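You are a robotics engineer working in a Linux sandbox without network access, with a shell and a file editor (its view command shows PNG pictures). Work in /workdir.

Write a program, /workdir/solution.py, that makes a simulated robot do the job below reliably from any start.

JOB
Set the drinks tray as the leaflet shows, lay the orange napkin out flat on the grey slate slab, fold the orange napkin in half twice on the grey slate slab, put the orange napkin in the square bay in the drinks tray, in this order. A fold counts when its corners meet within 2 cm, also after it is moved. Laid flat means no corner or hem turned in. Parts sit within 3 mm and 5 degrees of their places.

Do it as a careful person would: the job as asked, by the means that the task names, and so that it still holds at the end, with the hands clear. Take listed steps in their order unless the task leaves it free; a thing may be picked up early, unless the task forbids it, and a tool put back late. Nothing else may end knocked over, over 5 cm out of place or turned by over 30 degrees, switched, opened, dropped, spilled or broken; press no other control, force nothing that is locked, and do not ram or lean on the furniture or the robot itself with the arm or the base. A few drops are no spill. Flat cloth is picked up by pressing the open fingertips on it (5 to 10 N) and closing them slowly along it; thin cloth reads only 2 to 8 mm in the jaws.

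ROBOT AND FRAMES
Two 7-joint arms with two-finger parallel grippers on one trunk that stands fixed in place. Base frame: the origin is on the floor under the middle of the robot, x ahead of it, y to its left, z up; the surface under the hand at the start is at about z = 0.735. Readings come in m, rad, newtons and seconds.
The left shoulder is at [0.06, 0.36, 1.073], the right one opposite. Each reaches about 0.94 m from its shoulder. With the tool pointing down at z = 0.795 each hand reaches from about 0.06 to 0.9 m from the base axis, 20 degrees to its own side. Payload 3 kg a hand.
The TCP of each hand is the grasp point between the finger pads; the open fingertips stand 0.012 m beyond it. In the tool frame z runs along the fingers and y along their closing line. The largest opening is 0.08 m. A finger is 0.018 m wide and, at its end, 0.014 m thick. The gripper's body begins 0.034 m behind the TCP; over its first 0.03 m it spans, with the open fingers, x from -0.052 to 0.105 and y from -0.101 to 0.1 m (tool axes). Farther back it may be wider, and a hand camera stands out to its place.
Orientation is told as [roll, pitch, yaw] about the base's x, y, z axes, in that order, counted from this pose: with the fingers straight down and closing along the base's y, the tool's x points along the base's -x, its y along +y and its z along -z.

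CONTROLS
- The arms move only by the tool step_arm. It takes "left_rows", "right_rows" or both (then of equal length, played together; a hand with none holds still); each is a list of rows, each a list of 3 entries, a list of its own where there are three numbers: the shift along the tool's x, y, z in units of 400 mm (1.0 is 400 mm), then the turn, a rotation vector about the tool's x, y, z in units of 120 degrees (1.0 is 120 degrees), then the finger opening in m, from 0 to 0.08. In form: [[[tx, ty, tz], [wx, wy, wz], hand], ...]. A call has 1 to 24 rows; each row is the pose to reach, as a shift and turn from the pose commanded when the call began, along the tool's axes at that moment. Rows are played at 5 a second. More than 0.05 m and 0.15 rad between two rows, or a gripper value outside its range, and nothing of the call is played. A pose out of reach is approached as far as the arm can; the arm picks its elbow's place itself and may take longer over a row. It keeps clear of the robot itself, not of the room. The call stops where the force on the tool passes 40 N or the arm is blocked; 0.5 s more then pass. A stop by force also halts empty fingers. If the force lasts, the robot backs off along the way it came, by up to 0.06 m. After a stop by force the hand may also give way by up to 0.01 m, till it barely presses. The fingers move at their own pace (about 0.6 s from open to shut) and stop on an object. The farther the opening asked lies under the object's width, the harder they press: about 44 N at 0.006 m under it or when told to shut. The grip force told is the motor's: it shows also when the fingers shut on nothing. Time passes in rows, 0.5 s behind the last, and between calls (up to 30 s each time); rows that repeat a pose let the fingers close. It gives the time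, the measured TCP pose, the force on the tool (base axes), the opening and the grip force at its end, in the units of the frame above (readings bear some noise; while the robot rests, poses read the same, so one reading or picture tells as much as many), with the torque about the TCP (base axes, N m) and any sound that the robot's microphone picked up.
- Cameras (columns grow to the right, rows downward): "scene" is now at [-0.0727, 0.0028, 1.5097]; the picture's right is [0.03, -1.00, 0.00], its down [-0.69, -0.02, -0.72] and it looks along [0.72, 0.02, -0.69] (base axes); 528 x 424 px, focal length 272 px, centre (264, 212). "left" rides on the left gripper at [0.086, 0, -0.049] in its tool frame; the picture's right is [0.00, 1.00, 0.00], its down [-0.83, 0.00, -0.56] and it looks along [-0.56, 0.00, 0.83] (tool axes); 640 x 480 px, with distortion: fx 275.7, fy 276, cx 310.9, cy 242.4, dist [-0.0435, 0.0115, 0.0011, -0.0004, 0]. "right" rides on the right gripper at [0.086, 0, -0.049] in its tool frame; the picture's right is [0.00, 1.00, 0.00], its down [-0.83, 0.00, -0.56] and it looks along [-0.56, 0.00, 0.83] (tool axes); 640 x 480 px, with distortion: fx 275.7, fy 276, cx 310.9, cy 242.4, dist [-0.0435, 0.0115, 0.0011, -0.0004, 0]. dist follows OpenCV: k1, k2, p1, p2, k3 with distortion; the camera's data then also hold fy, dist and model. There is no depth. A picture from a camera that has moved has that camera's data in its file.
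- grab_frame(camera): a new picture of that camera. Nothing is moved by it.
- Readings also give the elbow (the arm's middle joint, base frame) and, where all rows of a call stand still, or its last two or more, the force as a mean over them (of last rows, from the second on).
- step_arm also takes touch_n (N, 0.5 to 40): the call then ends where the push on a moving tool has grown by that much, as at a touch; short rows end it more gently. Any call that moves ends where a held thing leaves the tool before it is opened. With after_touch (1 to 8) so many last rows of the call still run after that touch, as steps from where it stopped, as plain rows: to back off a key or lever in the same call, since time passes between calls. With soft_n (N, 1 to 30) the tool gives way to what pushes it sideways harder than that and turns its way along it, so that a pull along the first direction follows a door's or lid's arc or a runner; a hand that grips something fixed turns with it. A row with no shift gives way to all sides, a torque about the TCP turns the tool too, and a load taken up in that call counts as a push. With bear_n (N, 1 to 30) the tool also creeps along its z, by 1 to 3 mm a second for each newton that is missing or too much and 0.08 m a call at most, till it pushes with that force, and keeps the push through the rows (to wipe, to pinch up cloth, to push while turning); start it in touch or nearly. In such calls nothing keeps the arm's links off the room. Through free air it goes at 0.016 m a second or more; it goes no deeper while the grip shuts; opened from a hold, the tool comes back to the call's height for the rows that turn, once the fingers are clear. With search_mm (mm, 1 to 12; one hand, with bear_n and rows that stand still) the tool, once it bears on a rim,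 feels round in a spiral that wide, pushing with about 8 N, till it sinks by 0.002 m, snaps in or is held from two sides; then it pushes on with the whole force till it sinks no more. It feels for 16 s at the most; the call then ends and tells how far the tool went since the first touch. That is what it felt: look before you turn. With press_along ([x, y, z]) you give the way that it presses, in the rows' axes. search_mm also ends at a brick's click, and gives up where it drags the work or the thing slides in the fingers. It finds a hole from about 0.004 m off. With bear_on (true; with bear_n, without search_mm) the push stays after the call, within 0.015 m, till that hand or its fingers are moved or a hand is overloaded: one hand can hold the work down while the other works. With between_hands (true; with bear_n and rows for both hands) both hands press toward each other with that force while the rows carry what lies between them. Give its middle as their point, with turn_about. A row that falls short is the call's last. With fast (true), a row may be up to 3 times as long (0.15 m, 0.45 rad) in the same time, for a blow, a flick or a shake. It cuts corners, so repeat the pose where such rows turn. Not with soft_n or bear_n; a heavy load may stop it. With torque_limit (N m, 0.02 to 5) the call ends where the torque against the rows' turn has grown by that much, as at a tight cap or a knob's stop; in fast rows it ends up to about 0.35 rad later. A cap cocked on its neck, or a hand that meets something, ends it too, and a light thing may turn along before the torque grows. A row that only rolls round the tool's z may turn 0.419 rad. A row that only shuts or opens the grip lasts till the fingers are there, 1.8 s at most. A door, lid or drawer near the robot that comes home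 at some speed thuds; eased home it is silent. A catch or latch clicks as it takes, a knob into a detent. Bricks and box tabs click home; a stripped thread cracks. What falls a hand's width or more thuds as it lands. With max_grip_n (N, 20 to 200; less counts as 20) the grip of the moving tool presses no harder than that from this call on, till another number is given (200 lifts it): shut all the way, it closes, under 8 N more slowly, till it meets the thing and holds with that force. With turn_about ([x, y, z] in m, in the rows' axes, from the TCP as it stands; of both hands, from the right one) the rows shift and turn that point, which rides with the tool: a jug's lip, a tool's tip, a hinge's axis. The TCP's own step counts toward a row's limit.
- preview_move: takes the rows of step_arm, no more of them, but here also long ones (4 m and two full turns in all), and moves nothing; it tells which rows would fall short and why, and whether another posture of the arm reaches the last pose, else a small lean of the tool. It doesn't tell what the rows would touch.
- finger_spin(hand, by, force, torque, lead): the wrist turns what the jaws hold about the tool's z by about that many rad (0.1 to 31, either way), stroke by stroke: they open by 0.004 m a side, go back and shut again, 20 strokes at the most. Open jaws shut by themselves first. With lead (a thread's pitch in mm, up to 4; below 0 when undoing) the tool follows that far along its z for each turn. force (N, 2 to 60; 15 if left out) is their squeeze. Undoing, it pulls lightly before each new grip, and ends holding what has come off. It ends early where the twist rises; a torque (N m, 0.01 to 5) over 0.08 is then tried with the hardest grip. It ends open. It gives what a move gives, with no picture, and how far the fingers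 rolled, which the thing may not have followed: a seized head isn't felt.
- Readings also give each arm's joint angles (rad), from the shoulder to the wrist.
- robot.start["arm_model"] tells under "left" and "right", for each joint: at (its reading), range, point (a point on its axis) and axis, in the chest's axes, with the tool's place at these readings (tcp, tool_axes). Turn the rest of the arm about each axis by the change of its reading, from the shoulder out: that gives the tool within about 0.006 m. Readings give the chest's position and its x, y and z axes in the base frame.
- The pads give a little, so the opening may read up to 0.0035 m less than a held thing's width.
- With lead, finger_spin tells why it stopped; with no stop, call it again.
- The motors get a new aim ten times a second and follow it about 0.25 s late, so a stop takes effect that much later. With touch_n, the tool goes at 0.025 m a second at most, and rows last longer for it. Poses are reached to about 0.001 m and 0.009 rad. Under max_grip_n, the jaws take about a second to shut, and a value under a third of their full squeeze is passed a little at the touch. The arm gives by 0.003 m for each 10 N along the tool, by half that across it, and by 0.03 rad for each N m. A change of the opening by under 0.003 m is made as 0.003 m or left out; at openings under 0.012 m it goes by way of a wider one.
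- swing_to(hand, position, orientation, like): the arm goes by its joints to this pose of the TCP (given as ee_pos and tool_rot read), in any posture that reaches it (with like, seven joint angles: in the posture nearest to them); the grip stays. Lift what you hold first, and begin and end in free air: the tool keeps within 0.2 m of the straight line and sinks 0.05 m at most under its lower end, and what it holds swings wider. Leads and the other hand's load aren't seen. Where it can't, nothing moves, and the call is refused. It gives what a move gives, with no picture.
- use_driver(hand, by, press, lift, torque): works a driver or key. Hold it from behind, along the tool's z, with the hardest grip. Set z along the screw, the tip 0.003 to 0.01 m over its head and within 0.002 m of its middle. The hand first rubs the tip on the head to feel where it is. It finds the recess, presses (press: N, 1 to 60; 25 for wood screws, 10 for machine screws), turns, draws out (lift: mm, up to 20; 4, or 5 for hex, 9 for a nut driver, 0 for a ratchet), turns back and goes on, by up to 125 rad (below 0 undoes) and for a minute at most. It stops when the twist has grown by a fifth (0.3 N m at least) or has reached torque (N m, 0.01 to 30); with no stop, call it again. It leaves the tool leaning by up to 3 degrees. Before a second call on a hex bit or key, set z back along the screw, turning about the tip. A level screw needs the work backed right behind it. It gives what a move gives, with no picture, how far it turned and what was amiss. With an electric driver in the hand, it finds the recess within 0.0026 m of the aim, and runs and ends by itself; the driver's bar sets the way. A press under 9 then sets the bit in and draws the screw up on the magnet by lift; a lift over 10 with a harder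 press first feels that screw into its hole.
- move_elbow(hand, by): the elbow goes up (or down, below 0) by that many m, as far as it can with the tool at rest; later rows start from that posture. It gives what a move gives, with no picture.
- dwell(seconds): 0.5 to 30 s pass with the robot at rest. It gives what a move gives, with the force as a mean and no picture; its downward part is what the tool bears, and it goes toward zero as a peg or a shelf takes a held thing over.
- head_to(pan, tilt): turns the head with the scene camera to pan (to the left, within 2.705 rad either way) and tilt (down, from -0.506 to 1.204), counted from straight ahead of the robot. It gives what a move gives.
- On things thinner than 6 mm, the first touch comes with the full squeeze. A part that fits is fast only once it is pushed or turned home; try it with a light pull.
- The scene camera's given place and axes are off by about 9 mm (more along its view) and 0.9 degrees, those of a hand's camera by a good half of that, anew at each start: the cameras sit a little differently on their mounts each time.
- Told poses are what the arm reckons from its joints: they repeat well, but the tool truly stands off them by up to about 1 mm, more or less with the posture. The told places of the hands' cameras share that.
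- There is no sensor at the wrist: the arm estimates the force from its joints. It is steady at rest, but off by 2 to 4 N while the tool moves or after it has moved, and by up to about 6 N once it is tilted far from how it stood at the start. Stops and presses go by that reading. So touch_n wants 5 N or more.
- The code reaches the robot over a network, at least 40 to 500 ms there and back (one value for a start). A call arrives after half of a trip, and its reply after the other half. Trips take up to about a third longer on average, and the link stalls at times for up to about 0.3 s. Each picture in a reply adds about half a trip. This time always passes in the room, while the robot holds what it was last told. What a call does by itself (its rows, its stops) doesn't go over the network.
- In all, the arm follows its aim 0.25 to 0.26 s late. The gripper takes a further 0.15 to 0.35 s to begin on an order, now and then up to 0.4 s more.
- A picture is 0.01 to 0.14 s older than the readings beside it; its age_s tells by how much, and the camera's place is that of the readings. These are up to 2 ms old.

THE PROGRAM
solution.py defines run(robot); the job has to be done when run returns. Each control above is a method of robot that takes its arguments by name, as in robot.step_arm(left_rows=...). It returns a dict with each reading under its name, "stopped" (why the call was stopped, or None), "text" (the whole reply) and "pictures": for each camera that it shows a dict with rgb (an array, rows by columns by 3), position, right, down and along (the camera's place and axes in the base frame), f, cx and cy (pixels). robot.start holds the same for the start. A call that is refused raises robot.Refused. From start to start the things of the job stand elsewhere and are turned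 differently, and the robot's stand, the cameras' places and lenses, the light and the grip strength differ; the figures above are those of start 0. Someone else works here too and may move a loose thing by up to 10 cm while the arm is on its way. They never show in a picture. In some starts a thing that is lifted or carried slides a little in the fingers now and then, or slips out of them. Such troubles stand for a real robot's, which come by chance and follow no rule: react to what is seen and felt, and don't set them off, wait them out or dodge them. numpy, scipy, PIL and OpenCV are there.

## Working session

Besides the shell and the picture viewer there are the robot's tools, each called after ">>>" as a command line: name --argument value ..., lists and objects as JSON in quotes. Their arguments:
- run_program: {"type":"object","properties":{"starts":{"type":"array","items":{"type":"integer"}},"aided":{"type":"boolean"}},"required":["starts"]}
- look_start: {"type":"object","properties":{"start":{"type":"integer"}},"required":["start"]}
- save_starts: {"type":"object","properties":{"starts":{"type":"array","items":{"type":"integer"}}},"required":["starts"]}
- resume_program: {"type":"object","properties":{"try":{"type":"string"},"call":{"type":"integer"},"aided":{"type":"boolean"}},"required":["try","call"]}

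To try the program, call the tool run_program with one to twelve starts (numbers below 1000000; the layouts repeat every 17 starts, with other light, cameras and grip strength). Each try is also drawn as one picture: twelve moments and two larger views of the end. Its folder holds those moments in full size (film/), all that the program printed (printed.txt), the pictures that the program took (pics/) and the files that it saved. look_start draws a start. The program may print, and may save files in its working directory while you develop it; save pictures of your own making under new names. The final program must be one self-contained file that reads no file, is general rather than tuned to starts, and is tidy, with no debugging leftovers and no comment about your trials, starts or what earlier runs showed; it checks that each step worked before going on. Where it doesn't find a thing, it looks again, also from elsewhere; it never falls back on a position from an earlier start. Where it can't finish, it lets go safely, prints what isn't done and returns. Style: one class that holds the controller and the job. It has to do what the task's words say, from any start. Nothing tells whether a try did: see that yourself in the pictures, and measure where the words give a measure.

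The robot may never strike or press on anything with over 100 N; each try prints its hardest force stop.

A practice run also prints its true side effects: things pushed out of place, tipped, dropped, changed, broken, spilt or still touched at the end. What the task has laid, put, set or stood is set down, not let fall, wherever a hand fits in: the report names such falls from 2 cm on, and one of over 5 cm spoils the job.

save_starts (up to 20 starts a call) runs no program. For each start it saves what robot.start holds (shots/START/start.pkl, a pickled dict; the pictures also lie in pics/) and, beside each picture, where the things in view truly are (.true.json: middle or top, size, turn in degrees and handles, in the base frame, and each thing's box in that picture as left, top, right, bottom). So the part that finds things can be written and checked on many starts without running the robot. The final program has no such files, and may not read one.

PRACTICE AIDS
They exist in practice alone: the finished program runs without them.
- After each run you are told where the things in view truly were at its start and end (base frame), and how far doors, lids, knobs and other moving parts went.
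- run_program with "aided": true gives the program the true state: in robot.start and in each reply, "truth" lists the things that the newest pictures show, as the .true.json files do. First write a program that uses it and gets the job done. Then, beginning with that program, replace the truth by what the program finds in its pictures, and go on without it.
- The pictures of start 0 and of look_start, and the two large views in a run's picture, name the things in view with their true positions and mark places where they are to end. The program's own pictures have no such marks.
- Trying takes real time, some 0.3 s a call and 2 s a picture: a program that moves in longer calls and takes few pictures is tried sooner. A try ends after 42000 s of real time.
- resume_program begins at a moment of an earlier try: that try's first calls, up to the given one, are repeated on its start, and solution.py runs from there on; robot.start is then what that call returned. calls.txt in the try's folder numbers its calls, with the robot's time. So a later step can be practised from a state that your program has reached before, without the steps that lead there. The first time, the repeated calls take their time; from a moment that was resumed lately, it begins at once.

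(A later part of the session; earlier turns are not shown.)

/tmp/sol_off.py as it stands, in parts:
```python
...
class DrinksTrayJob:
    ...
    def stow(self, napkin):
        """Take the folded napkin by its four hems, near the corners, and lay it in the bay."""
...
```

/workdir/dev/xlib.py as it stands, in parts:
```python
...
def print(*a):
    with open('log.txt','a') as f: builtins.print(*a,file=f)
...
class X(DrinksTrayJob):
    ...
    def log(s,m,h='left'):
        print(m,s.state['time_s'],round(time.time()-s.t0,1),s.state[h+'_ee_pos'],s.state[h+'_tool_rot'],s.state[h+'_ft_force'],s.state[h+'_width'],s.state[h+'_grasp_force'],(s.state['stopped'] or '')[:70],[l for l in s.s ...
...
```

```bash
cd /workdir && cat dev/p1_motion.py dev/x16.py dev/t_droop.py dev/xf.py dev/lp.py; ls runs | tail -12
```

```text
class DrinksTrayJob:
    def __init__(self, robot):
        self.robot = robot
        self.state = dict(robot.start)
        self.opening = {hand: 0.08 for hand in HANDS}
        chest = np.array(self.state["chest position"])
        self.shoulder = {hand: chest + self.state["arm_model"][hand]["point"][0] for hand in HANDS}
        self.mount = {camera: np.zeros(6) for camera in (*HANDS, "scene")}
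        self.white = {camera: np.array([210.0, 203.0, 183.0]) for camera in self.mount}
        self.tray = self.slab = self.stage = None
        self.steps_done = 0
        self.parts = []
        self.held = {hand: None for hand in HANDS}
        self.pinching = set()
        self.leaflet = self.heap = np.zeros((0, 3))

    # ------------------------------------------------------------------ motion

    def pose(self, hand):
        roll, pitch, yaw = self.state[hand + "_tool_rot"]
        return np.array(self.state[hand + "_ee_pos"]), attitude(yaw, pitch, roll)

    def width(self, hand):
        return self.state[hand + "_width"]

    def play(self, paths, **options):
        """Run equally long lists of (position, axes, opening), one a hand; gives the reason of a stop."""
        while any(paths.values()):
            lead = max(self.rows_needed(self.pose(hand), path[0], 0.048, 0.145) for hand, path in paths.items())
            paths = {hand: self.line(self.pose(hand), path[0], lead, path[0][2]) + path[1:] for hand, path in paths.items()}
            rows = {}
            for hand, path in paths.items():
                origin, axes = self.pose(hand)
                self.opening[hand] = path[:24][-1][2]
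                rows[hand + "_rows"] = [[((p - origin) @ axes / 0.4).tolist(), (turn_between(axes, r) / np.radians(120)).tolist(), float(w)]
                                        for p, r, w in path[:24]]
            self.state.update(self.robot.step_arm(**rows, **options))
            if self.state["stopped"]:
                return self.state["stopped"]
            paths = {hand: path[24:] for hand, path in paths.items()}
        return None

    @staticmethod
    def rows_needed(start, end, step, turn=0.13):
        return max(1, int(np.ceil(max(length(end[0] - start[0]) / step, length(turn_between(start[1], end[1])) / turn))))

    @staticmethod
    def line(start, end, count, opening):
        rotvec = turn_between(start[1], end[1])
        return [(start[0] + (end[0] - start[0]) * s, turned(start[1], rotvec * s), opening)
                for s in np.arange(1, count + 1) / count]

    def through(self, hand, poses, opening=None, step=0.04, **options):
        """Move one hand along straight lines through the poses."""
        opening = self.opening[hand] if opening is None else opening
        path, last = [], self.pose(hand)
        for pose in poses:
            path += self.line(last, pose, self.rows_needed(last, pose, step), opening)
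            last = pose
        return self.play({hand: path}, **options)

    def move(self, hand, position=None, axes=None, opening=None, step=0.04, **options):
        position = self.pose(hand)[0] if position is None else np.asarray(position, float)
        axes = self.pose(hand)[1] if axes is None else axes
        return self.through(hand, [(position, axes)], opening, step, **options)

    def together(self, routes, step=0.04, **options):
        """Move both hands in time with each other through as many poses each."""
        paths, last = {hand: [] for hand in routes}, {hand: self.pose(hand) for hand in routes}
        for poses in zip(*routes.values()):
            count = max(self.rows_needed(last[hand], pose, step) for hand, pose in zip(routes, poses))
            for hand, pose in zip(routes, poses):
                paths[hand] += self.line(last[hand], pose, count, self.opening[hand])
                last[hand] = pose
        return self.play(paths, **options)

    def fingers(self, hand, openings, **options):
        return self.play({hand: [(*self.pose(hand), w) for w in openings]}, **options)

VARS=[('A',0.020,0,0),('B',0.017,0.006,0),('C',0.020,0.008,0),('D',0.017,0,1)]
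class XT(XF):
    done=False
    def iron(s,n):
        for k,sg in((0,1),(3,-1)):
            for d in (0.014,0.04):
                p=n.points[k]+(0.012,sg*d); ax=s.footing('left',p,[0.0],0.0)
                if ax is None: ax=s.footing('left',p,[-1.57],0.0)
                s.hover('left',p,ax,0.0,0.045); s.touch_down('left',p,ax); s.fingers('left',[0.0]*12,bear_n=22); s.move('left',s.pose('left')[0]+0.03*UP)
    def use(s,v):
        global OVERHANG,ARC
        OVERHANG,ARC=v[1:3]
    def fold(s,n):
        k=int(abs(s.robot.start['left_ee_pos'][0])*1e4)%4
        if not s.done:
            s.done=True
            for v in (VARS*2)[k+1:k+4]:
                s.use(v)
                try:
                    if v[3]: s.iron(n); n=s.survey_napkin()
                    print('VAR',v[0]); c=s.slide_out(n,s.stage[1])
                    s.scoop({h:c[h][1]-SIDE[h]*INSET for h in HANDS},APART)
                except Mishap as e: s.note(e)
                s.release(HANDS); s.draw_hem(s.survey_napkin(),1,np.array([s.slab[0,0]+0.275,s.stage[1]]))
                s.steps_done=1
                try: s.take_near_corners(s.survey_napkin()); s.lay_out()
                except Mishap as e: s.note(e); s.put_down()
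                n=s.spread_napkin(); s.steps_done=2
        v=VARS[k] if n.share>0.7 else ('2',0.015,0,0); s.use(v)
        if v[3]: s.iron(n); n=s.survey_napkin()
        print('VAR',v[0]); return super().fold(n)
    def survey_napkin(s):
        s.t1=getattr(s,'t1',s.state['time_s'])
        if s.state['time_s']-s.t1>1350: raise Unfinished('time')
        return super().survey_napkin()
    def lies_flat(s,n):
        return super().lies_flat(n) or s.done and n.share>0.97 and n.outline[:,0].min()>s.slab[0,0] and length(n.sides).min()>0.24
@guarded
def run(robot):
    XT(robot).run(); print('END')
import glob,re,json,sys
for f in sorted(sum((glob.glob(f'runs/{r}*/log.txt') for r in sys.argv[1:]),[])):
    L=[l for l in open(f) if l.startswith(('C ','NOTE','REL shut'))]
    for i,l in enumerate(L[:-1]):
        if l.startswith('C ') and re.match(r'NOTE \[[\d. ]+\] 0\.5',L[i+1]):
            C=json.loads(l[l.index('[['):l.index(']]')+2]); op=l.split('open')[1].split()[0]
            near=sorted([c for c in C if c[0]<560],key=lambda c:c[1]); far=sorted([c for c in C if c[0]>=560],key=lambda c:c[1])
            rel=[x.split(None,2)[2].strip() for x in L[i+2:i+4] if x.startswith('REL')]
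            nxt=[x for x in L[i+1:] if x.startswith('C ')][:1]
            print(f[5:16],op,[(c[0],c[2]) for c in near],[c[0] for c in far],L[i+1][5:-7],*rel,'->',[c[2] for c in json.loads(nxt[0][nxt[0].index('[['):nxt[0].index(']]')+2])] if nxt and rel else '',nxt[0].split('gaps')[1].strip() if nxt and rel else '')
class XF(XP):
    def rel(s,m,cams=None):
        s.study(sorted(s.pinching)[:1] if cams is None else cams); C=s.corners()
        for h in sorted(s.pinching):
            p,a=s.pose(h); R=(C-p-0.012*a[:,2])@a*[1,SIDE[h],-1]*1e3
            print('REL',m,h,round(s.width(h)*1e3,1),[r.round().astype(int).tolist() for r in R if length(r)<70])
    def pairs(s,m):
        C=s.corners(); print('C',m,np.round((C-[0,0,TABLE])*1e3).astype(int).tolist(),'top',round((s.nap()['top_z']-TABLE)*1e3),'open',s.nap()['lies_open'],'gaps',np.sort(np.round(length(C[:,None]-C[None])[np.triu_indices(4,1)]*1e3).astype(int)))
    def survey_napkin(s):
        n=super().survey_napkin()
        if s.steps_done>1: s.pairs(s.n)
        return n
    def see_round(s,*a):
        s.tag='bay'; n=super().see_round(*a)
        if n: print(f'NAP {n.share:.2f}',n.whole.astype(int),np.round(length(n.sides)*1e3).astype(int)); s.pairs('bay')
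        return n
def traced(name):
    def f(s,*a,**k):
        print('DO',name,s.n,s.state['time_s']); return getattr(XP,name)(s,*a,**k)
    setattr(XF,name,f)
for name in 'open_out take_near_corners lay_out draw_hem fold stow turn_napkin'.split(): traced(name)
def quiet(name):
    g=getattr(XF,name)
    def f(s,*a):
        try: g(s,*a)
        except (IndexError,KeyError,TypeError): print('no truth',a[0])
    setattr(XF,name,f)
quiet('rel'); quiet('pairs')
def swing_arm(s,h,p,a,q=None):
    r=XP.swing_arm(s,h,p,a,q); print('SWING',h,r,np.round(p,2),q is not None,np.round(s.state[h+'_joint angles'],2),np.round((s.pose(h)[0]-p)*1e3),s.state['stopped']); return r
XF.swing_arm=swing_arm
import sys,re
for r in sys.argv[1:]:
    print('\n==',r,end=''); on=False
    for l in open(f'/workdir/runs/{r}/log.txt'):
        on|=l.startswith('INIT') or l.startswith('CRASH')
        w=l.split()
        if not on or not w: continue
        if w[0]=='SHOT':
            if w[2]=='top': print(f'\n{w[1]}:{w[5] if "open" in l else ""}',end=' ')
        elif w[0]=='NAP': print(''.join(re.findall(r'\[.*?\]',l)[0][1:-1].split()),end=' ')
        elif w[0]=='pinch': print('p%.1f'%(1e3*float(re.findall(r'\] ([\d.]+) ([\d.]+) ',l)[-1][0])),end=' ')
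        elif w[0]=='DO': print(w[1][:4].upper(),end=' ')
        elif w[0] in('REL','NOTE') or w[0]=='SWING' and w[2]=='True': pass
        elif w[0]=='C': print(l[l.index('gaps')+4:].strip(),end=' ')
        elif w[0]=='SPAN': print('S'+w[1][2:],end=' ')
        elif w[0]=='MISHAP': f=re.findall(r"'(\w+)'",l); print('MIS',*[h for h in('left','right') if h in l],'>'.join(x for x in f if x not in('spread_napkin','open_out','f')).replace('check_',''),end=' ')
        elif w[0][0]=='!':
            if 'changed by as' not in l: print(w[0][:2]+('(lost)' if 'held thing' in l else '(arm)' if 'other arm' in l else '(reach)' if 'reach' in l else '(force)' if 'force' in l else '(?)'),end=' ')
        else: print(re.sub(r'(\.\d{3})\d+',r'\1',l.strip())[:150],end=' ')
print()
035_start60
035_start63
035_start64
036_start3
037_start65
037_start66
037_start67
037_start68
037_start70
037_start74
037_start80
037_start81
```

```bash
cd /workdir && cat > dev/t_var.py <<'E'
import glob,re,json,sys
out=[]
for f in sorted(sum((glob.glob(f'runs/{r}*/log.txt') for r in sys.argv[1:]),[])):
    L=[l for l in open(f) if l.startswith(('C ','NOTE','REL shut','VAR'))]
    var='?'
    for i,l in enumerate(L[:-1]):
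        if l.startswith('VAR'): var=l.split()[1]
        if l.startswith('C ') and re.match(r'NOTE \[[\d. ]+\] 0\.5',L[i+1]):
            C=json.loads(l[l.index('[['):l.index(']]')+2]); op=l.split('open')[1].split()[0]
            near=sorted([c for c in C if c[0]<560],key=lambda c:c[1])
            rel=[x.split(None,2)[2].strip().replace(' ','').replace('left','L ').replace('right','R ').replace('[[',' [[') for x in L[i+2:i+4] if x.startswith('REL')]
            nxt=[x for x in L[i+1:] if x.startswith('C ')][:1]
            out.append(' '.join(map(str,(var,f[14:16],op,[(c[0],c[2]) for c in near],*rel[::-1],'->',[c[2] for c in json.loads(nxt[0][nxt[0].index('[['):nxt[0].index(']]')+2])] if nxt and rel else '',nxt[0].split('gaps')[1].strip() if nxt and rel else ''))))
print('\n'.join(sorted(out,key=lambda s:s[0])))
E
python3 dev/t_var.py 037; grep -h -E "SWING.*False|CRASH" runs/037*/log.txt | cut -c1-170
```

```text
2 65 0.49 [(496, 14), (493, -2)] R 2.3[] L 2.6 [[-8,0,22],[7,0,21]] -> [1, 2, 3, 10] [ 3  9 12 12 13 15]
2 65 0.27 [(496, -3), (496, -3), (503, 9), (496, -1)] L 4.6 [[-40,-11,14],[-43,-11,16],[-34,-8,17],[-42,1,14]] -> [9, 10, 10, 20] [ 4  9 11 12 13 15]
2 66 0.49 [(492, 9), (492, -4)] R 2.5[] L 2.2 [[-8,0,23],[3,0,21]] -> [1, 2, 7, 11] [ 5  6  9 11 11 13]
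2 66 0.26 [(496, -1), (498, -2), (493, 4), (496, 9)] L 4.7 [[-39,-9,11],[-41,-12,12],[-36,-5,18],[-36,0,18]] -> [9, 9, 14, 17] [ 6  7  9  9 11 12]
2 67 0.5 [(488, -5), (498, 5)] R 2.5[] L 3.1 [[13,0,17],[3,0,26]] -> [10, 2, 3, 11] [ 8 12 17 18 19 25]
2 67 0.25 [(500, 2), (498, 9), (515, 2), (491, 9)] L 5.0 [[-41,-1,19],[-37,-3,-1],[-43,-9,12],[-31,-1,27]] -> [17, 10, 10, 16] [ 7  8 12 15 18 20]
2 70 0.5 [(494, 5), (497, -2)] R 4.2[] L 3.6 [[1,0,20],[9,-1,15]] -> [1, 8, 6, 7] [ 6  6  7  7 11 12]
2 70 0.27 [(497, 7), (498, -5), (496, 6), (492, 5)] R 4.9 [[38,-13,13],[41,-7,18],[33,-2,22],[36,-1,20]] -> [9, 17, 16, 17] [ 7  9  9 11 12 13]
2 80 0.49 [(502, 10), (495, -1)] R 2.6[] L 3.1 [[13,-1,13],[10,-1,18]] -> [1, 1, 5, 6] [ 2  8  9  9 11 17]
2 80 0.26 [(508, 1), (501, 4), (500, 5), (495, -4)] L 3.4 [[-45,-9,1],[-35,-11,18],[-43,-3,12],[-41,-1,16]] -> [9, 9, 12, 14] [ 2  5  8 13 14 18]
2 81 0.5 [(493, -2), (492, -3)] R 2.4[] L 3.1 [[6,0,19],[8,-1,19]] -> [1, 10, 4, 5] [ 2  7  8 17 17 24]
2 81 0.26 [(506, 10), (497, 5), (493, 4), (495, -3)] R 5.0 [[22,-8,16],[41,-7,11],[34,1,20],[34,2,18]] -> [9, 17, 15, 15] [ 5  7 11 13 16 24]
A 65 0.99 [(493, 3), (505, -13)] R 1.7 [[1,0,22]] L 2.0 [[15,0,16]] -> [1, 1, 17, 1] [  3  19 261 262 263 264]
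A 66 0.95 [(493, -2), (500, -13)] R 1.9 [[3,0,22]] L 1.9 [[9,0,22]] -> [1, 2, -16, 1] [256 256 257 264 355 375]
A 67 0.96 [(498, 12), (494, 5)] ->  
A 68 0.95 [(503, 11), (497, -20)] R 1.7 [[-16,1,-2]] L 2.0 [[7,0,25]] -> [6, 1, -19, 9] [239 244 250 263 337 366]
A 70 0.94 [(502, -14), (491, 4)] R 2.5 [[-1,0,23]] L 1.7 [[10,0,24]] -> [1, -18, -15, 1] [247 257 257 259 357 364]
A 74 0.95 [(499, -6), (496, 3)] R 1.8 [[12,-7,24]] L 2.3 [[8,0,16]] -> [2, 6, 8, -8] [254 254 254 265 359 367]
A 80 0.95 [(489, 0), (490, -1)] R 1.8 [[-2,0,26]] L 1.8 [[9,0,22]] -> [1, -9, -3, 1] [255 259 262 265 366 371]
A 81 0.96 [(500, -17), (498, 5)] R 1.9 [[-15,0,27]] L 1.9 [[10,0,17]] -> [1, -23, -2, 1] [250 259 261 263 364 366]
B 65 0.97 [(496, 7), (502, -12)] R 1.7 [[8,0,17]] L 2.3 [[10,0,6]] -> [1, 6, -18, 1] [244 262 263 265 353 376]
B 66 0.97 [(494, -1), (500, -13)] R 1.9 [[1,0,19]] L 1.9 [[10,-1,20]] -> [1, 1, -15, 1] [256 257 259 263 360 371]
B 67 0.96 [(500, 15), (497, 2)] R 2.2 [[-3,0,15]] L 1.9 [[7,0,19]] -> [0, 10, 5, 2] [233 261 261 264 353 368]
B 68 0.96 [(492, -4), (500, -10)] R 1.7 [[-31,5,5]] L 2.0 [[7,1,21]] -> [5, 1, 2, 1] [  5  28 237 239 263 265]
B 70 0.95 [(502, -13), (493, 4)] R 1.7 [[-1,0,21]] L 2.5 [[9,0,14]] -> [1, -9, 1, 1] [257 258 258 263 362 371]
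B 74 0.97 [(500, -6), (494, 4)] R 1.8 [[11,0,22]] L 1.6 [[13,0,13]] -> [6, 6, 9, -8] [253 255 261 262 361 368]
B 80 0.95 [(494, -1), (496, -2)] R 1.8 [[1,0,18]] L 1.8 [[8,0,17]] -> [1, 1, -3, 1] [252 260 262 266 365 371]
B 81 0.95 [(501, -13), (494, 1)] R 1.9 [[1,0,22]] L 1.9 [[6,-1,20]] -> [1, -6, -3, 1] [258 259 263 264 366 373]
C 65 0.98 [(494, 1), (505, -13)] R 1.7 [[4,-1,22]] L 2.0 [[10,0,4]] -> [1, 2, -14, 1] [240 261 265 265 351 377]
C 66 0.95 [(502, -1), (500, -14)] R 1.9 [[-3,0,2]] L 1.9 [[8,0,22]] -> [1, 0, -16, 1] [248 251 255 259 356 359]
C 67 0.96 [(497, 12), (495, 2)] R 2.5 [[3,0,14]] L 1.9 [[6,1,17]] -> [2, 12, 5, 1] [231 260 261 264 353 366]
C 68 0.96 [(495, -1), (495, 12)] R 2.0 [[-11,0,8]] L 1.7 [[2,0,22]] -> [5, 1, -6, -14] [246 247 257 266 350 368]
C 70 0.95 [(503, -16), (493, -2)] R 2.1 [[1,0,17]] L 1.9 [[8,-1,19]] -> [1, -24, -4, 1] [244 259 259 265 361 365]
C 74 0.96 [(502, -16), (491, 0)] R 1.9 [[-5,1,8]] L 1.8 [[13,0,14]] -> [5, 6, 10, -17] [224 253 257 263 343 360]
C 80 0.96 [(490, 1), (496, -10)] R 1.8 [[-5,0,22]] L 2.1 [[7,-1,21]] -> [1, 1, 9, 1] [  3   9 253 255 257 259]
C 81 0.94 [(501, -16), (492, -2)] R 1.9 [[-1,0,24]] L 1.9 [[6,0,23]] -> [1, -12, -8, 1] [256 258 262 264 366 369]
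D 65 0.99 [(493, 3), (505, -12)] R 1.7 [[2,0,23]] L 1.7 [[8,0,19]] -> [1, 3, -14, 1] [252 264 265 266 365 375]
D 66 0.97 [(493, 0), (500, -11)] R 1.9 [[-1,0,21]] L 1.9 [[10,0,19]] -> [1, 5, 10, 1] [  4  11 260 260 260 260]
D 67 0.96 [(503, 8), (494, -4)] R 2.5 [[2,1,12]] L 1.9 [[6,0,23]] -> [6, 2, 3, 1] [ 15  16 236 246 247 258]
D 68 0.97 [(513, 7), (489, -2)] R 1.7 [[1,0,1]] L 1.7 [[1,0,26]] -> [6, 1, -15, 6] [248 254 256 266 355 368]
D 70 0.96 [(501, -11), (497, -8)] R 1.7 [[1,0,20]] L 2.3 [[13,-1,16]] -> [1, 12, 6, 1] [ 10  11 260 263 263 265]
D 80 0.95 [(495, 1), (494, 0)] R 1.8 [[1,0,22]] L 1.8 [[10,0,22]] -> [1, -1, -3, 1] [255 255 263 264 362 372]
D 81 0.97 [(497, -11), (494, -1)] R 1.9 [[1,1,22]] L 1.9 [[6,0,23]] -> [1, 11, 2, 1] [  1  11 262 262 263 263]
```

```bash
cd /workdir && python3 dev/lp.py 037_start65 037_start66 037_start67 037_start68 | cut -c1-260
```

```text
== 037_start65INIT [0.542  0.146 0.898  0.478] [0.72   0.316] 542.5 
92:0.27 0001 OPEN p2.0 p1.7 S336 p2.0 LAY_ S236 
99:0.79 1111 DRAW 
100:0.98 1111 VAR B DRAW 
101:0.97 1111 [254 262 263 266 359 379] 
103:0.96 1111 [244 262 263 265 353 376] DRAW 
104:0.99 1111 TAKE p1.7 p2.0 LAY_ S235 
108:0.77 1111 DRAW 
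109:0.98 1111 VAR C DRAW 
110:0.98 1111 [250 264 265 266 361 377] 
112:0.97 1111 [240 261 265 265 351 377] DRAW 
113:1.0 1111 TAKE p1.7 p2.0 LAY_ S236 
117:0.78 1111 DRAW 
118:0.99 1111 
119:0.98 1111 [261 262 263 266 371 373] VAR D DRAW 
120:0.99 1111 [253 264 265 265 364 375] 
122:0.97 1111 [252 264 265 266 365 375] DRAW 
123:1.0 1111 TAKE p1.7 p2.0 LAY_ S236 
127:0.78 1111 DRAW 
128:0.98 1111 VAR A FOLD DRAW 
129:0.99 1111 [251 264 265 266 364 375] 
134:0.51 1111 [  3  19 261 262 263 264] TURN 
135:0.5 1111 [  3  18 262 263 264 265] 
136:0.5 1111 [  4  18 259 261 261 263] VAR 2 FOLD DRAW 
137:0.49 1111 [  3  18 263 265 265 267] 
142:0.26 1111 [ 3  9 12 12 13 15] STOW TURN 
143:0.26 1111 [ 3  9 12 12 12 14] DRAW 
144:0.27 1111 [ 3  9 12 14 14 15] 1111 [ 4  9 11 12 13 15] END 
== 037_start66INIT [0.542  0.146 0.9    0.478] [0.721  0.312] 431.8 
79:0.32 0101 OPEN p2.5 p1.9 S301 p1.9 LAY_ S234 
86:0.61 1111 DRAW 
87:0.96 1111 VAR A DRAW 
88:0.95 1111 [253 256 261 262 355 375] 
90:0.95 1111 [256 256 257 264 355 375] DRAW 
91:0.97 1111 TAKE p1.9 p1.9 LAY_ S234 
95:0.78 1111 DRAW 
96:0.98 1111 VAR B DRAW 
97:0.97 1111 [254 256 258 262 359 370] 
99:0.96 1111 [256 257 259 263 360 371] DRAW 
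100:0.97 1111 TAKE p1.9 p1.9 LAY_ S235 
104:0.74 1111 DRAW 
105:0.97 1111 VAR C DRAW 
106:0.95 1111 [252 252 253 258 359 360] 
108:0.95 1111 [248 251 255 259 356 359] DRAW 
109:0.98 0111 TAKE p2.2 p1.9 LAY_ S230 
113:0.72 1111 DRAW 
114:0.97 0111 
115:0.97 1111 [257 261 261 262 366 370] VAR D FOLD DRAW 
116:0.97 1111 [257 259 259 263 363 371] 
121:0.51 1111 [  4  11 260 260 260 260] TURN 
122:0.49 1111 [  4  11 260 260 260 260] 
123:0.5 1111 [  4  11 257 257 258 258] VAR 2 FOLD DRAW 
124:0.49 1110 [  4  14 262 262 262 262] 
129:0.26 1111 [ 5  6  9 11 11 13] STOW TURN 
130:0.26 1111 [ 5  6  8 10 11 12] DRAW 
131:0.26 1111 [ 5  6  8  9 12 12] 1110 [ 6  7  9  9 11 12] END 
== 037_start67INIT [0.544  0.148 0.898  0.480] [0.721 0.319] 806.9 
128:0.3 0001 OPEN p2.5 p1.9 S296 p1.9 LAY_ S222 
135:0.74 0111 DRAW 
136:0.95 1111 DRAW 
137:0.94 1111 DRAW 
138:0.95 1111 VAR A DRAW 
139:0.96 0111 [238 257 261 265 357 365] !l(force) !r(force) MIS left scoop>arrival !l(force) !r(force) 
140:0.95 0111 [237 259 262 264 358 365] DRAW 
141:0.94 1111 TAKE p1.5 p1.9 LAY_ S222 
145:0.8 0111 DRAW 
146:0.96 1111 VAR B DRAW 
147:0.96 0111 [233 259 261 263 351 367] !l(force) !r(force) 
149:0.95 0111 [233 261 261 264 353 368] DRAW 
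150:0.96 1111 TAKE p2.2 p1.9 LAY_ S223 
154:0.76 0111 DRAW 
155:0.96 1111 VAR C DRAW 
156:0.96 0111 [234 260 263 264 354 368] 
158:0.96 0111 [231 260 261 264 353 366] DRAW 
159:0.95 1111 TAKE p2.2 p1.9 LAY_ S222 
163:0.76 1111 DRAW 
164:0.97 0111 
165:0.97 1111 [235 258 260 262 350 368] VAR D FOLD DRAW 
166:0.96 0111 [236 259 261 262 352 369] 
171:0.5 1101 [ 15  16 236 246 247 258] TURN 
172:0.5 1110 [ 14  18 237 247 251 261] 
173:0.51 1110 [ 14  17 234 245 248 259] VAR 2 FOLD DRAW 
174:0.5 1110 [ 16  17 239 249 253 264] 
179:0.25 1101 [ 8 12 17 18 19 25] STOW TURN 
180:0.25 0111 [ 9 12 17 17 19 24] DRAW 
181:0.25 1111 [ 8 11 17 17 19 25] 1110 [ 7  8 12 15 18 20] END 
== 037_start68INIT [0.542  0.146 0.898  0.478] [0.72   0.345] 539.9 
83:0.31 0101 OPEN p2.3 p1.7 S309 p2.0 LAY_ S236 
90:0.8 1101 DRAW 
91:0.96 1101 TAKE p1.7 p2.0 LAY_ S236 
95:0.79 1101 DRAW 
96:0.98 1101 TAKE p1.7 p2.0 LAY_ S235 
100:0.8 1101 DRAW 
101:0.98 1101 OPEN p2.0 p9.9 !l(lost) S254 MIS right lay>carry>pinches 
105:0.33 0000 OPEN p2.0 MIS right trail 
107:0.47 1000 DRAW 
108:0.47 1000 OPEN p2.3 p2.3 S307 p2.3 LAY_ S195 
115:0.66 1101 DRAW 
116:0.96 1111 DRAW 
117:0.96 1111 VAR C DRAW 
118:0.96 1111 [249 255 255 264 358 366] 
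120:0.94 1111 [246 247 257 266 350 368] DRAW 
121:0.95 0111 TAKE p9.6 p1.7 LAY_ S236 
125:0.76 1111 DRAW 
126:0.96 0101 
127:0.96 0101 [250 250 251 264 349 368] VAR D DRAW 
128:0.97 1111 [252 252 257 263 355 369] 
130:0.96 1111 [248 254 256 266 355 368] DRAW 
131:0.95 0101 TAKE p2.3 p2.0 LAY_ S234 
135:0.71 1111 DRAW 
136:0.97 0101 VAR A DRAW 
137:0.95 0111 [246 248 249 263 347 364] 
139:0.94 0111 [239 244 250 263 337 366] DRAW 
140:0.97 0101 TAKE p2.3 p2.0 LAY_ S233 
144:0.72 1111 DRAW 
145:0.96 1101 VAR B FOLD DRAW 
146:0.96 1111 [245 252 256 264 350 369] 
151:0.5 1111 [  5  28 237 239 263 265] TURN Not done: fold the napkin twice, put the napkin in the bay (time) END 
```

```bash
cd /workdir
grep -n -E "^!" runs/037_start67/log.txt | grep -v "changed by" | cut -c1-400; grep -n -E "^!" runs/037_start74/log.txt | grep -v "changed by"| cut -c1-400; cat dev/xp.py dev/xlib.py
```

```text
import glob,traceback
class XP(X):
    def look(s,c):
        v=super().look(c)
        if s.slab is not None: s.ntop=s.n; s.tell(s.tag)
        return v
    def tell(s,tag):
        try:
            n=s.nap(); C=s.corners()
            print('SHOT',s.n,tag,s.state['time_s'],'open',n['lies_open'],'top',n['top_z'],np.round((C-[0,0,TABLE])*1e3).astype(int).tolist(),'sides',np.round(length(C-np.roll(C,1,0))*1e3))
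        except Exception as e: print('SHOT',s.n,tag,'no truth')
    def mark(s,a,b):
        f=glob.glob(f'{s.ntop:03d}*.pkl')[0]; d=pickle.load(open(f,'rb')); d.setdefault('marks',[]).append((a,b)); pickle.dump(d,open(f,'wb'))
    def survey_napkin(s):
        s.tag='top'; n=super().survey_napkin(); s.tag='mid'
        print(f'NAP {n.share:.2f}',n.whole.astype(int),np.round(length(n.sides)*1e3).astype(int)); return n
    def pinch(s,h,spot,axes,*a):
        d=axes[:2,1]*s.opening[h]/2; s.mark(spot-d,spot+d)
        try: super().pinch(h,spot,axes,*a)
        finally: s.log('pinch',h)
    def drag(s,a,b,*k): s.mark(a,b); super().drag(a,b,*k)
    def hang(s,*a):
        r=super().hang(*a); print(f'SPAN {r:.3f}'); n=s.ntop; s.tag='hang'; s.look('scene'); s.tag='mid'; s.ntop=n; return r
    ROUNDS=16; ntop=0
    def study(s,cams):
        n=s.ntop; s.tag='study'
        for c in cams: s.look(c)
        s.tag='mid'; s.ntop=n
    def corner_below(s,*a):
        s.tag='low'
        try: return super().corner_below(*a)
        finally: s.tag='mid'
    def gaps(s,m):
        C=s.corners(); D=length(C[:,None]-C[None]); print('GAPS',m,np.sort(np.round(D[np.triu_indices(4,1)]*1e3).astype(int)))
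    def note(s,m):
        if isinstance(m,Exception): print('MISHAP',m,[f.name for f in traceback.extract_tb(m.__traceback__)][1:],s.state['time_s'])
        else: print('NOTE',*m)
    def find_slab(s,v):
        super().find_slab(v); print('INIT',s.slab.ravel(),s.stage,s.state['time_s']); s.keep()
    def prepare(s):
        try: s.set_tray()
        except Unfinished as e: print('TRAY',e); raise
        s.tag='start'; s.find_slab(s.view_from_above(np.array([0.69,s.tray[1]+0.37])))
        print('INIT',s.slab.ravel(),s.stage,s.state['time_s']); s.keep()
    KEEP=('mount','white','tray','parts','leaflet','heap','slab','stage')
    def keep(s): pickle.dump({k:getattr(s,k) for k in s.KEEP},open('state.pk','wb'))
    @classmethod
    def resume(cls,robot,run):
        st=pickle.load(open(sorted(glob.glob(f'/workdir/runs/{run}/*.pkl'))[0],'rb'))['st']; st.update({k:v for k,v in robot.start.items() if k!='pictures'})
        st.update(robot.dwell(seconds=0.5))
        s=cls(SimpleNamespace(start=st)); s.robot=robot; s.__dict__.update(pickle.load(open(f'/workdir/runs/{run}/state.pk','rb'))); s.keep()
        s.opening={h:0.0 if s.width(h)<0.012 else min(0.08,s.width(h)) for h in HANDS}; print('INIT'); return s
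def guarded(f):
    def run(robot):
        try: f(robot)
        except Exception: print('CRASH',traceback.format_exc()[-700:])
    return run

import pickle, time, builtins
def print(*a):
    with open('log.txt','a') as f: builtins.print(*a,file=f)
np.set_printoptions(precision=4,suppress=True,linewidth=200)
class X(DrinksTrayJob):
    t0=time.time(); n=0
    def log(s,m,h='left'):
        print(m,s.state['time_s'],round(time.time()-s.t0,1),s.state[h+'_ee_pos'],s.state[h+'_tool_rot'],s.state[h+'_ft_force'],s.state[h+'_width'],s.state[h+'_grasp_force'],(s.state['stopped'] or '')[:70],[l for l in s.state['text'].split('\n') if 'reach' in l or 'sound' in l or 'search' in l or 'felt' in l])
    def snap(s,c,name=''):
        rep=s.robot.grab_frame(camera=c)
        s.n+=1
        pickle.dump(dict(mount=s.mount,white=s.white,tray=s.tray,parts=s.parts,held=s.held,pic=rep['pictures'][c],cam=c,truth=rep.get('truth'),st={k:v for k,v in s.state.items() if k not in('pictures',)}),open(f'{s.n:03d}{name}.pkl','wb'))
        if 'truth' in rep: s.state['truth']=rep['truth']
        return rep
    def nap(s):
        return [t for t in s.state['truth'] if 'napkin' in t['name']][0]
    def corners(s): return np.array(s.nap()['own_corners'])
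    def yawto(s,h,p,yaw,pitch=0,opening=None,step=0.04):
        p0,R=s.pose(h); e=Rotation.from_matrix(R@FINGERS_DOWN).as_euler('xyz')
        mid=lambda q: bearing(q-s.shoulder[h])-SIDE[h]*0.785
        p=np.array(p,float)
        y0=mid(p0)+wrap(e[2]-mid(p0)); y1=mid(p)+wrap(yaw-mid(p))
        return s.through(h,[(p0+(p-p0)*k,attitude(y0+(y1-y0)*k,e[1]+(pitch-e[1])*k,e[0]*(1-k))) for k in (1/3,2/3,1)],opening,step)
    def xpinch(s,h,xy,yaw,pitch=0,w=0.04,force=7,z0=0.765):
        s.yawto(h,at(xy,0.82),yaw,pitch,w); s.move(h,at(xy,z0))
        s.move(h,at(xy,0.735),step=0.005,touch_n=6); s.log('touch',h)
        s.fingers(h,[w,w]+list(np.arange(w-0.005,0.004,-0.005))+[0,0],bear_n=force)
        s.fingers(h,[0]); s.log('pinch',h)
    def play(s,paths,**o):
        r=super().play(paths,**o); s.left_to_go={h:np.round((s.pose(h)[0]-p[-1][0])*1e3,1) for h,p in paths.items()}
        if r or 'search_mm' in o or 'reach' in s.state['text'] or 'sound' in s.state['text']:
            for h in paths: s.log(f'  !{h} {s.left_to_go[h]}',h)
        return r
    tag=''
    def look(s,c):
        return s.view_of(c,s.snap(c,s.tag)['pictures'][c])
    NAMES={'decanter':'decanter','stopper':'glass stopper','pot':'olive pot','lid':'pot lid','glass':'liqueur glass','ring':'stopper ring'}
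    def err(s,p):
        T=[t for t in s.state.get('truth') or [] if t['name'].endswith(s.NAMES[p.kind])]
        if not T: return None
        c=p.foot+p.axis*PROFILES[p.kind][-1,1]/2
        return np.round(min((c-t['centre'] for t in T),key=length)*1e3,1)
    def survey(s):
        s.tag='sv'; super().survey(); print('SURVEY',s.state['time_s'],s.tray,' '.join(f"{p.kind[:3]}({p.foot[0]:.2f},{p.foot[1]:.2f}){getattr(p,'vote',0)*getattr(p,'quality',0):.2f}" for p in s.parts))
    def plan_step(s,c,g):
        p=super().plan_step(c,g); print('PLAN',g.kind,p.hand,f'cost {p.cost:.1f}',np.round(np.degrees([p.pitch,p.take,p.put])),p.part.foot,p.goal.foot,'' if p.goal is g else f'RELAY {p.goal.axis}',s.state['time_s']); return p
    def take(s,p):
        s.tag='t'+p.part.kind; r=super().take(p); s.log(f' take {r}',p.hand); return r
    def put(s,p):
        s.tag='p'+p.part.kind; r=super().put(p); s.log(f' put {r} {s.err(p.goal)}',p.hand); return r
    def fit_part(s,views,part,*a,**k):
        r=super().fit_part(views,part,*a,**k)
        if s.tag!='sv': print('   fit',s.n,r.kind,np.round((r.foot-part.foot)*1e3,1),np.round(np.degrees(r.axis-part.axis),1),f'q {r.quality:.2f} err',s.err(r))
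        return r
    def fit_tray(s,*a,**k):
        t=s.tray; r=super().fit_tray(*a,**k); print('   tray',s.n,np.round((s.tray-t)*1e3,1),np.round(r,2)); return r
    def fit_tumbled(s,v,k,c):
        t=time.time(); r=super().fit_tumbled(v,k,c); T=[t for t in s.state.get('truth') or [] if t['name'].endswith(s.NAMES[k])]
        T=min(T,key=lambda t:length(t['centre']-c),default={})
        print('TUMBLED',s.n,k,c,r.axis,f'q {r.quality:.2f} v {r.vote:.2f}',s.err(r),'tilt',round(np.degrees(np.arccos(r.axis[2]))),T.get('tilt'),round(time.time()-t)); return r
    def sits_well(s,v,p):
        r=super().sits_well(v,p)
        if (len(v)<3 and (not r or len(v)==2)) or (len(v)>2 and r!=any(q.kind==p.kind and q.seat==p.seat for q in s.parts) and p.kind!='pot'): print('SITS',s.n,p.kind,r,s.err(p))
        return r
    def check_held(s,v,*a):
        h=s.held[v.camera]; super().check_held(v,*a)
        if s.held[v.camera] is not h: print('SLID',s.n,h.kind,(s.held[v.camera].foot-h.foot)*1e3,s.err(s.carried(v.camera)))
```

```bash
cd /workdir && python3 dev/lp.py 037_start70 037_start74 037_start80 037_start81 | cut -c1-200
```

```text
== 037_start70INIT [0.542  0.095 0.898  0.425] [0.72   0.260] 575.7 
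82:0.3 0010 OPEN p2.3 p2.1 S305 p1.9 LAY_ S236 
89:0.77 1111 DRAW 
90:0.96 1111 VAR A DRAW 
91:0.94 1111 [247 255 256 262 356 364] 
93:0.91 1111 [247 257 257 259 357 364] DRAW 
94:0.95 1111 TAKE p2.1 p2.1 LAY_ S233 
98:0.76 1111 DRAW 
99:0.97 1111 VAR B DRAW 
100:0.95 1111 [251 256 262 264 363 367] 
102:0.94 1111 [257 258 258 263 362 371] DRAW 
103:0.98 1111 TAKE p1.7 p2.3 LAY_ S234 
107:0.74 1111 DRAW 
108:0.97 1111 VAR C DRAW 
109:0.95 1111 [246 258 263 263 363 364] 
111:0.93 1111 [244 259 259 265 361 365] DRAW 
112:0.97 1111 TAKE p2.1 p2.3 LAY_ S233 
116:0.76 1111 DRAW 
117:0.97 1111 
118:0.98 1111 [260 261 262 265 367 374] VAR D FOLD DRAW 
119:0.96 1111 [256 258 261 265 366 370] 
124:0.5 1111 [ 10  11 260 263 263 265] TURN 
125:0.49 1111 [ 11  11 260 261 263 264] 
126:0.5 1111 [ 10  11 258 259 261 262] VAR 2 FOLD DRAW 
127:0.5 1110 [ 10  12 263 263 266 266] 
132:0.26 1111 [ 6  6  7  7 11 12] STOW TURN 
133:0.27 1111 [ 5  7  7  8 10 11] DRAW 
134:0.27 1111 [ 6  7 12 12 12 14] 1110 [ 7  9  9 11 12 13] END 
== 037_start74INIT [0.542  0.198 0.898  0.528] [0.72   0.390] 553.6 
87:0.33 0011 OPEN p2.1 !r(arm) MIS right pinch_corner>hover>arrival !r(arm) 
90:0.41 0000 DRAW 
91:0.41 1001 DRAW 
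92:0.43 1101 TAKE p0.0 p0.0 p0.0 MIS right take_near_corners>pinch_corner 
96:0.42 0001 DRAW 
97:0.41 1001 OPEN p2.1 p2.3 S284 p2.0 LAY_ S236 
104:0.38 0011 OPEN p1.8 p2.2 S258 p1.6 LAY_ S235 
111:0.58 0011 DRAW 
112:0.86 1011 OPEN !l(lost) p2.1 p2.0 S276 p1.6 LAY_ S217 
120:0.58 1111 DRAW 
121:0.95 1111 DRAW 
122:0.96 1111 VAR A DRAW 
123:0.95 0111 [251 252 252 265 358 364] 
125:0.95 0111 [254 254 254 265 359 367] DRAW 
126:0.96 1111 TAKE p1.8 p1.6 LAY_ S236 
130:0.74 1111 DRAW 
131:0.96 1111 VAR B DRAW 
132:0.97 0111 [247 254 261 264 361 364] 
134:0.97 1111 [253 255 261 262 361 368] DRAW 
135:0.96 1111 TAKE p2.0 p1.6 LAY_ S236 
139:0.72 1111 DRAW 
140:0.96 1111 VAR C DRAW 
141:0.96 1111 [237 255 257 265 354 362] !l(force) !r(force) 
143:0.94 1111 [224 253 257 263 343 360] DRAW 
144:0.97 1111 TAKE p2.0 p1.6 LAY_ S237 
148:0.73 1111 DRAW 
149:0.97 1111 Not done: fold the napkin twice, put the napkin in the bay (time) END 
== 037_start80INIT [0.542  0.045 0.898  0.377] [0.72   0.231] 458.4 
79:0.42 0001 OPEN p2.3 p1.8 S302 p1.8 LAY_ S228 
86:0.74 1111 DRAW 
87:0.96 1111 
88:0.96 1111 [255 258 258 263 360 371] VAR D DRAW 
89:0.95 1111 [253 261 261 263 362 372] 
91:0.95 1111 [255 255 263 264 362 372] DRAW 
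92:0.96 1111 TAKE p1.8 p2.1 LAY_ S233 
96:0.74 1111 DRAW 
97:0.96 1111 VAR A DRAW 
98:0.95 1111 [257 258 263 265 365 373] 
100:0.94 1111 [255 259 262 265 366 371] DRAW 
101:0.96 1111 TAKE p1.8 p2.1 LAY_ S234 
105:0.76 1111 DRAW 
106:0.96 1111 VAR B DRAW 
107:0.95 1111 [258 259 262 265 366 373] 
109:0.95 1111 [252 260 262 266 365 371] DRAW 
110:0.96 1111 TAKE p1.8 p2.1 LAY_ S232 
114:0.75 1111 DRAW 
115:0.96 1111 VAR C FOLD DRAW 
116:0.96 1111 [257 257 259 266 362 373] 
121:0.5 1111 [  3   9 253 255 257 259] TURN 
122:0.5 1111 [  2   9 252 253 256 257] 
123:0.5 1111 [  3  10 250 252 254 256] VAR 2 FOLD DRAW 
124:0.49 1111 [  3  13 251 253 258 260] 
129:0.27 1101 [ 2  8  9  9 11 17] STOW TURN 
130:0.26 0111 [ 2  8  8  9 10 16] DRAW 
131:0.26 1111 [ 2  8 10 11 11 16] 1111 [ 2  5  8 13 14 18] END 
== 037_start81INIT [0.542  0.047 0.898  0.377] [0.72   0.246] 555.4 
82:0.36 0001 OPEN p2.2 p2.2 S317 p1.7 LAY_ S236 
89:0.78 1111 DRAW 
90:0.97 1111 VAR A DRAW 
91:0.96 1111 [247 258 260 262 362 363] 
93:0.94 1111 [250 259 261 263 364 366] DRAW 
94:0.98 1111 TAKE p2.2 p1.9 LAY_ S235 
98:0.77 1111 DRAW 
99:0.98 1111 VAR B DRAW 
100:0.95 1111 [251 261 262 263 366 368] 
102:0.95 1111 [258 259 263 264 366 373] DRAW 
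103:0.98 1111 TAKE p2.2 p1.9 LAY_ S234 
107:0.77 1111 DRAW 
108:0.97 1111 VAR C DRAW 
109:0.94 1111 [249 262 262 263 365 366] 
111:0.95 1111 [256 258 262 264 366 369] DRAW 
112:0.98 1111 TAKE p2.2 p1.9 LAY_ S235 
116:0.79 1111 DRAW 
117:0.98 1111 
118:0.97 1111 [261 262 262 262 366 374] VAR D FOLD DRAW 
119:0.97 1111 [258 262 262 263 368 371] 
124:0.48 1111 [  1  11 262 262 263 263] TURN 
125:0.5 1111 [  2  11 261 261 262 262] 
126:0.5 1111 [  2  11 260 260 261 261] VAR 2 FOLD DRAW 
127:0.5 1111 [  2  11 263 264 264 265] 
132:0.26 1101 [ 2  7  8 17 17 24] STOW TURN 
133:0.26 0111 [ 4 10 12 13 17 25] DRAW 
134:0.26 1111 [ 5 12 14 14 19 27] 1111 [ 5  7 11 13 16 24] END 
```

```bash
cd /workdir; grep -n -B1 -E "^ *!.*force" runs/037_start67/log.txt | grep -v "changed by" | grep -v "^--" | tail -12 | cut -c1-330; echo; grep -n -E "^ *!.*(force|arm)" runs/037_start74/log.txt | grep -v "changed by"| cut -c1-400
```

```text
343-DO draw_hem 158 1453.4
348-SHOT 160 low 1484.3 open 0.95 top 0.749 [[555, 443, 7], [557, 209, 14], [818, 188, 5], [817, 448, 1]] sides [262. 234. 262. 260.]
351-SHOT 161 low 1501.4 open 0.94 top 0.753 [[549, 443, 7], [561, 213, 18], [797, 174, 5], [811, 435, 1]] sides [262. 231. 240. 261.]
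354-DO lay_out 161 1510.2
360-DO draw_hem 163 1542.7
363-NAP 1.03 [0 1 1 1] [264 262 264 250]
373-DO draw_hem 165 1608.3
399-DO turn_napkin 171 1699.4
403-C 172 [[591, 401, 6], [812, 316, 2], [829, 321, 3], [579, 397, 1]] top 17 open 0.5 gaps [ 14  18 237 247 251 261]
410-DO draw_hem 173 1743.0
437-DO turn_napkin 179 1836.0
442-DO draw_hem 180 1861.1

185:  !right [ -2.2 -16.6 109.1] 639.2 719.1 [0.5909, 0.2243, 0.9241] [-0.056, 0.097, 2.185] [-0.4, 0.6, 0.9] 0.044 0.1  ['right hand out of reach, approached as far as the arm can: row 8 (row 8: the arm would meet the other arm; short by 0.002 m and 0.087 rad)']
187:  !right [-0.7  0.2 -9.9] 642.1 724.5 [0.5902, 0.2245, 0.9742] [-0.058, 0.096, 2.185] [-0.6, 0.9, -0.5] 0.04 0.0  ['right hand out of reach, approached as far as the arm can: row 8 (row 8: the arm would meet the other arm; short by 0.01 m and 0.0 rad)']
380:  !left [-0.3 -0.3  0.7] 1738.5 2527.2 [0.5014, 0.5069, 0.7493] [0.651, -0.005, -1.571] [2.3, -2.0, 0.0] 0.0018 20.5 stopped in row 1 (right hand): the force on the tool passed its limit  []
381:  !right [-1.8 -0.5 -0.8] 1738.5 2527.2 [0.5004, 0.2685, 0.7472] [-0.677, -0.274, 1.791] [-4.0, -1.0, 3.1] 0.0019 21.0 stopped in row 1 (right hand): the force on the tool passed its limit  []
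```

```bash
cd /workdir && grep -n -E "^ *!.*passed its limit" runs/037_start67/log.txt | cut -c1-260; grep -n -i "force" runs/037_start67/calls.txt | head -8 | cut -c1-400; ls runs/037_start67 | grep -v pkl; grep -h -c "passed its limit" runs/03[45]*/log.txt
```

```text
251:  !left [ -1.6  -0.5 -35. ] 1050.2 1138.3 [0.534, 0.4278, 0.7368] [0.658, 0.0, -1.571] [-2.3, 0.4, -3.4] 0.08 1.4 stopped in row 14 (left hand): the force on the tool passed its limit  []
252:  !right [ -2.5   0.2 -33.4] 1050.2 1138.3 [0.5335, 0.2102, 0.7378] [-0.689, -0.27, 1.796] [-0.6, 0.6, -2.7] 0.08 0.1 stopped in row 14 (left hand): the force on the tool passed its limit  []
254:  !left [-10.3  -0.9 -58.7] 1057.0 1150.1 [0.5237, 0.4269, 0.7381] [0.618, 0.005, -1.569] [-9.4, -0.5, 2.4] 0.0515 3.0 stopped in row 7 (left hand): the force on the tool passed its limit a []
255:  !right [-10.1  -0.6 -67.7] 1057.0 1150.1 [0.5234, 0.2096, 0.7301] [-0.695, -0.265, 1.801] [-3.2, -1.9, -1.4] 0.0552 13.4 stopped in row 7 (left hand): the force on the tool passed its limit a []
293:  !left [ 6.7 -0.1  4. ] 1236.0 1351.7 [0.5104, 0.4301, 0.7526] [0.653, 0.002, -1.569] [-0.6, 0.1, 2.0] 0.0077 0.1 stopped in row 19 (right hand): the force on the tool passed its limit []
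294:  !right [ 6.6 -0.6  5.8] 1236.0 1351.7 [0.5108, 0.2067, 0.7538] [-0.686, -0.276, 1.785] [-0.5, -1.0, 2.8] 0.0043 0.1 stopped in row 19 (right hand): the force on the tool passed its limit []
calls.txt
film
film.png
log.txt
pics
printed.txt
solution.py
state.pk
0
0
0
0
0
0
0
0
0
```

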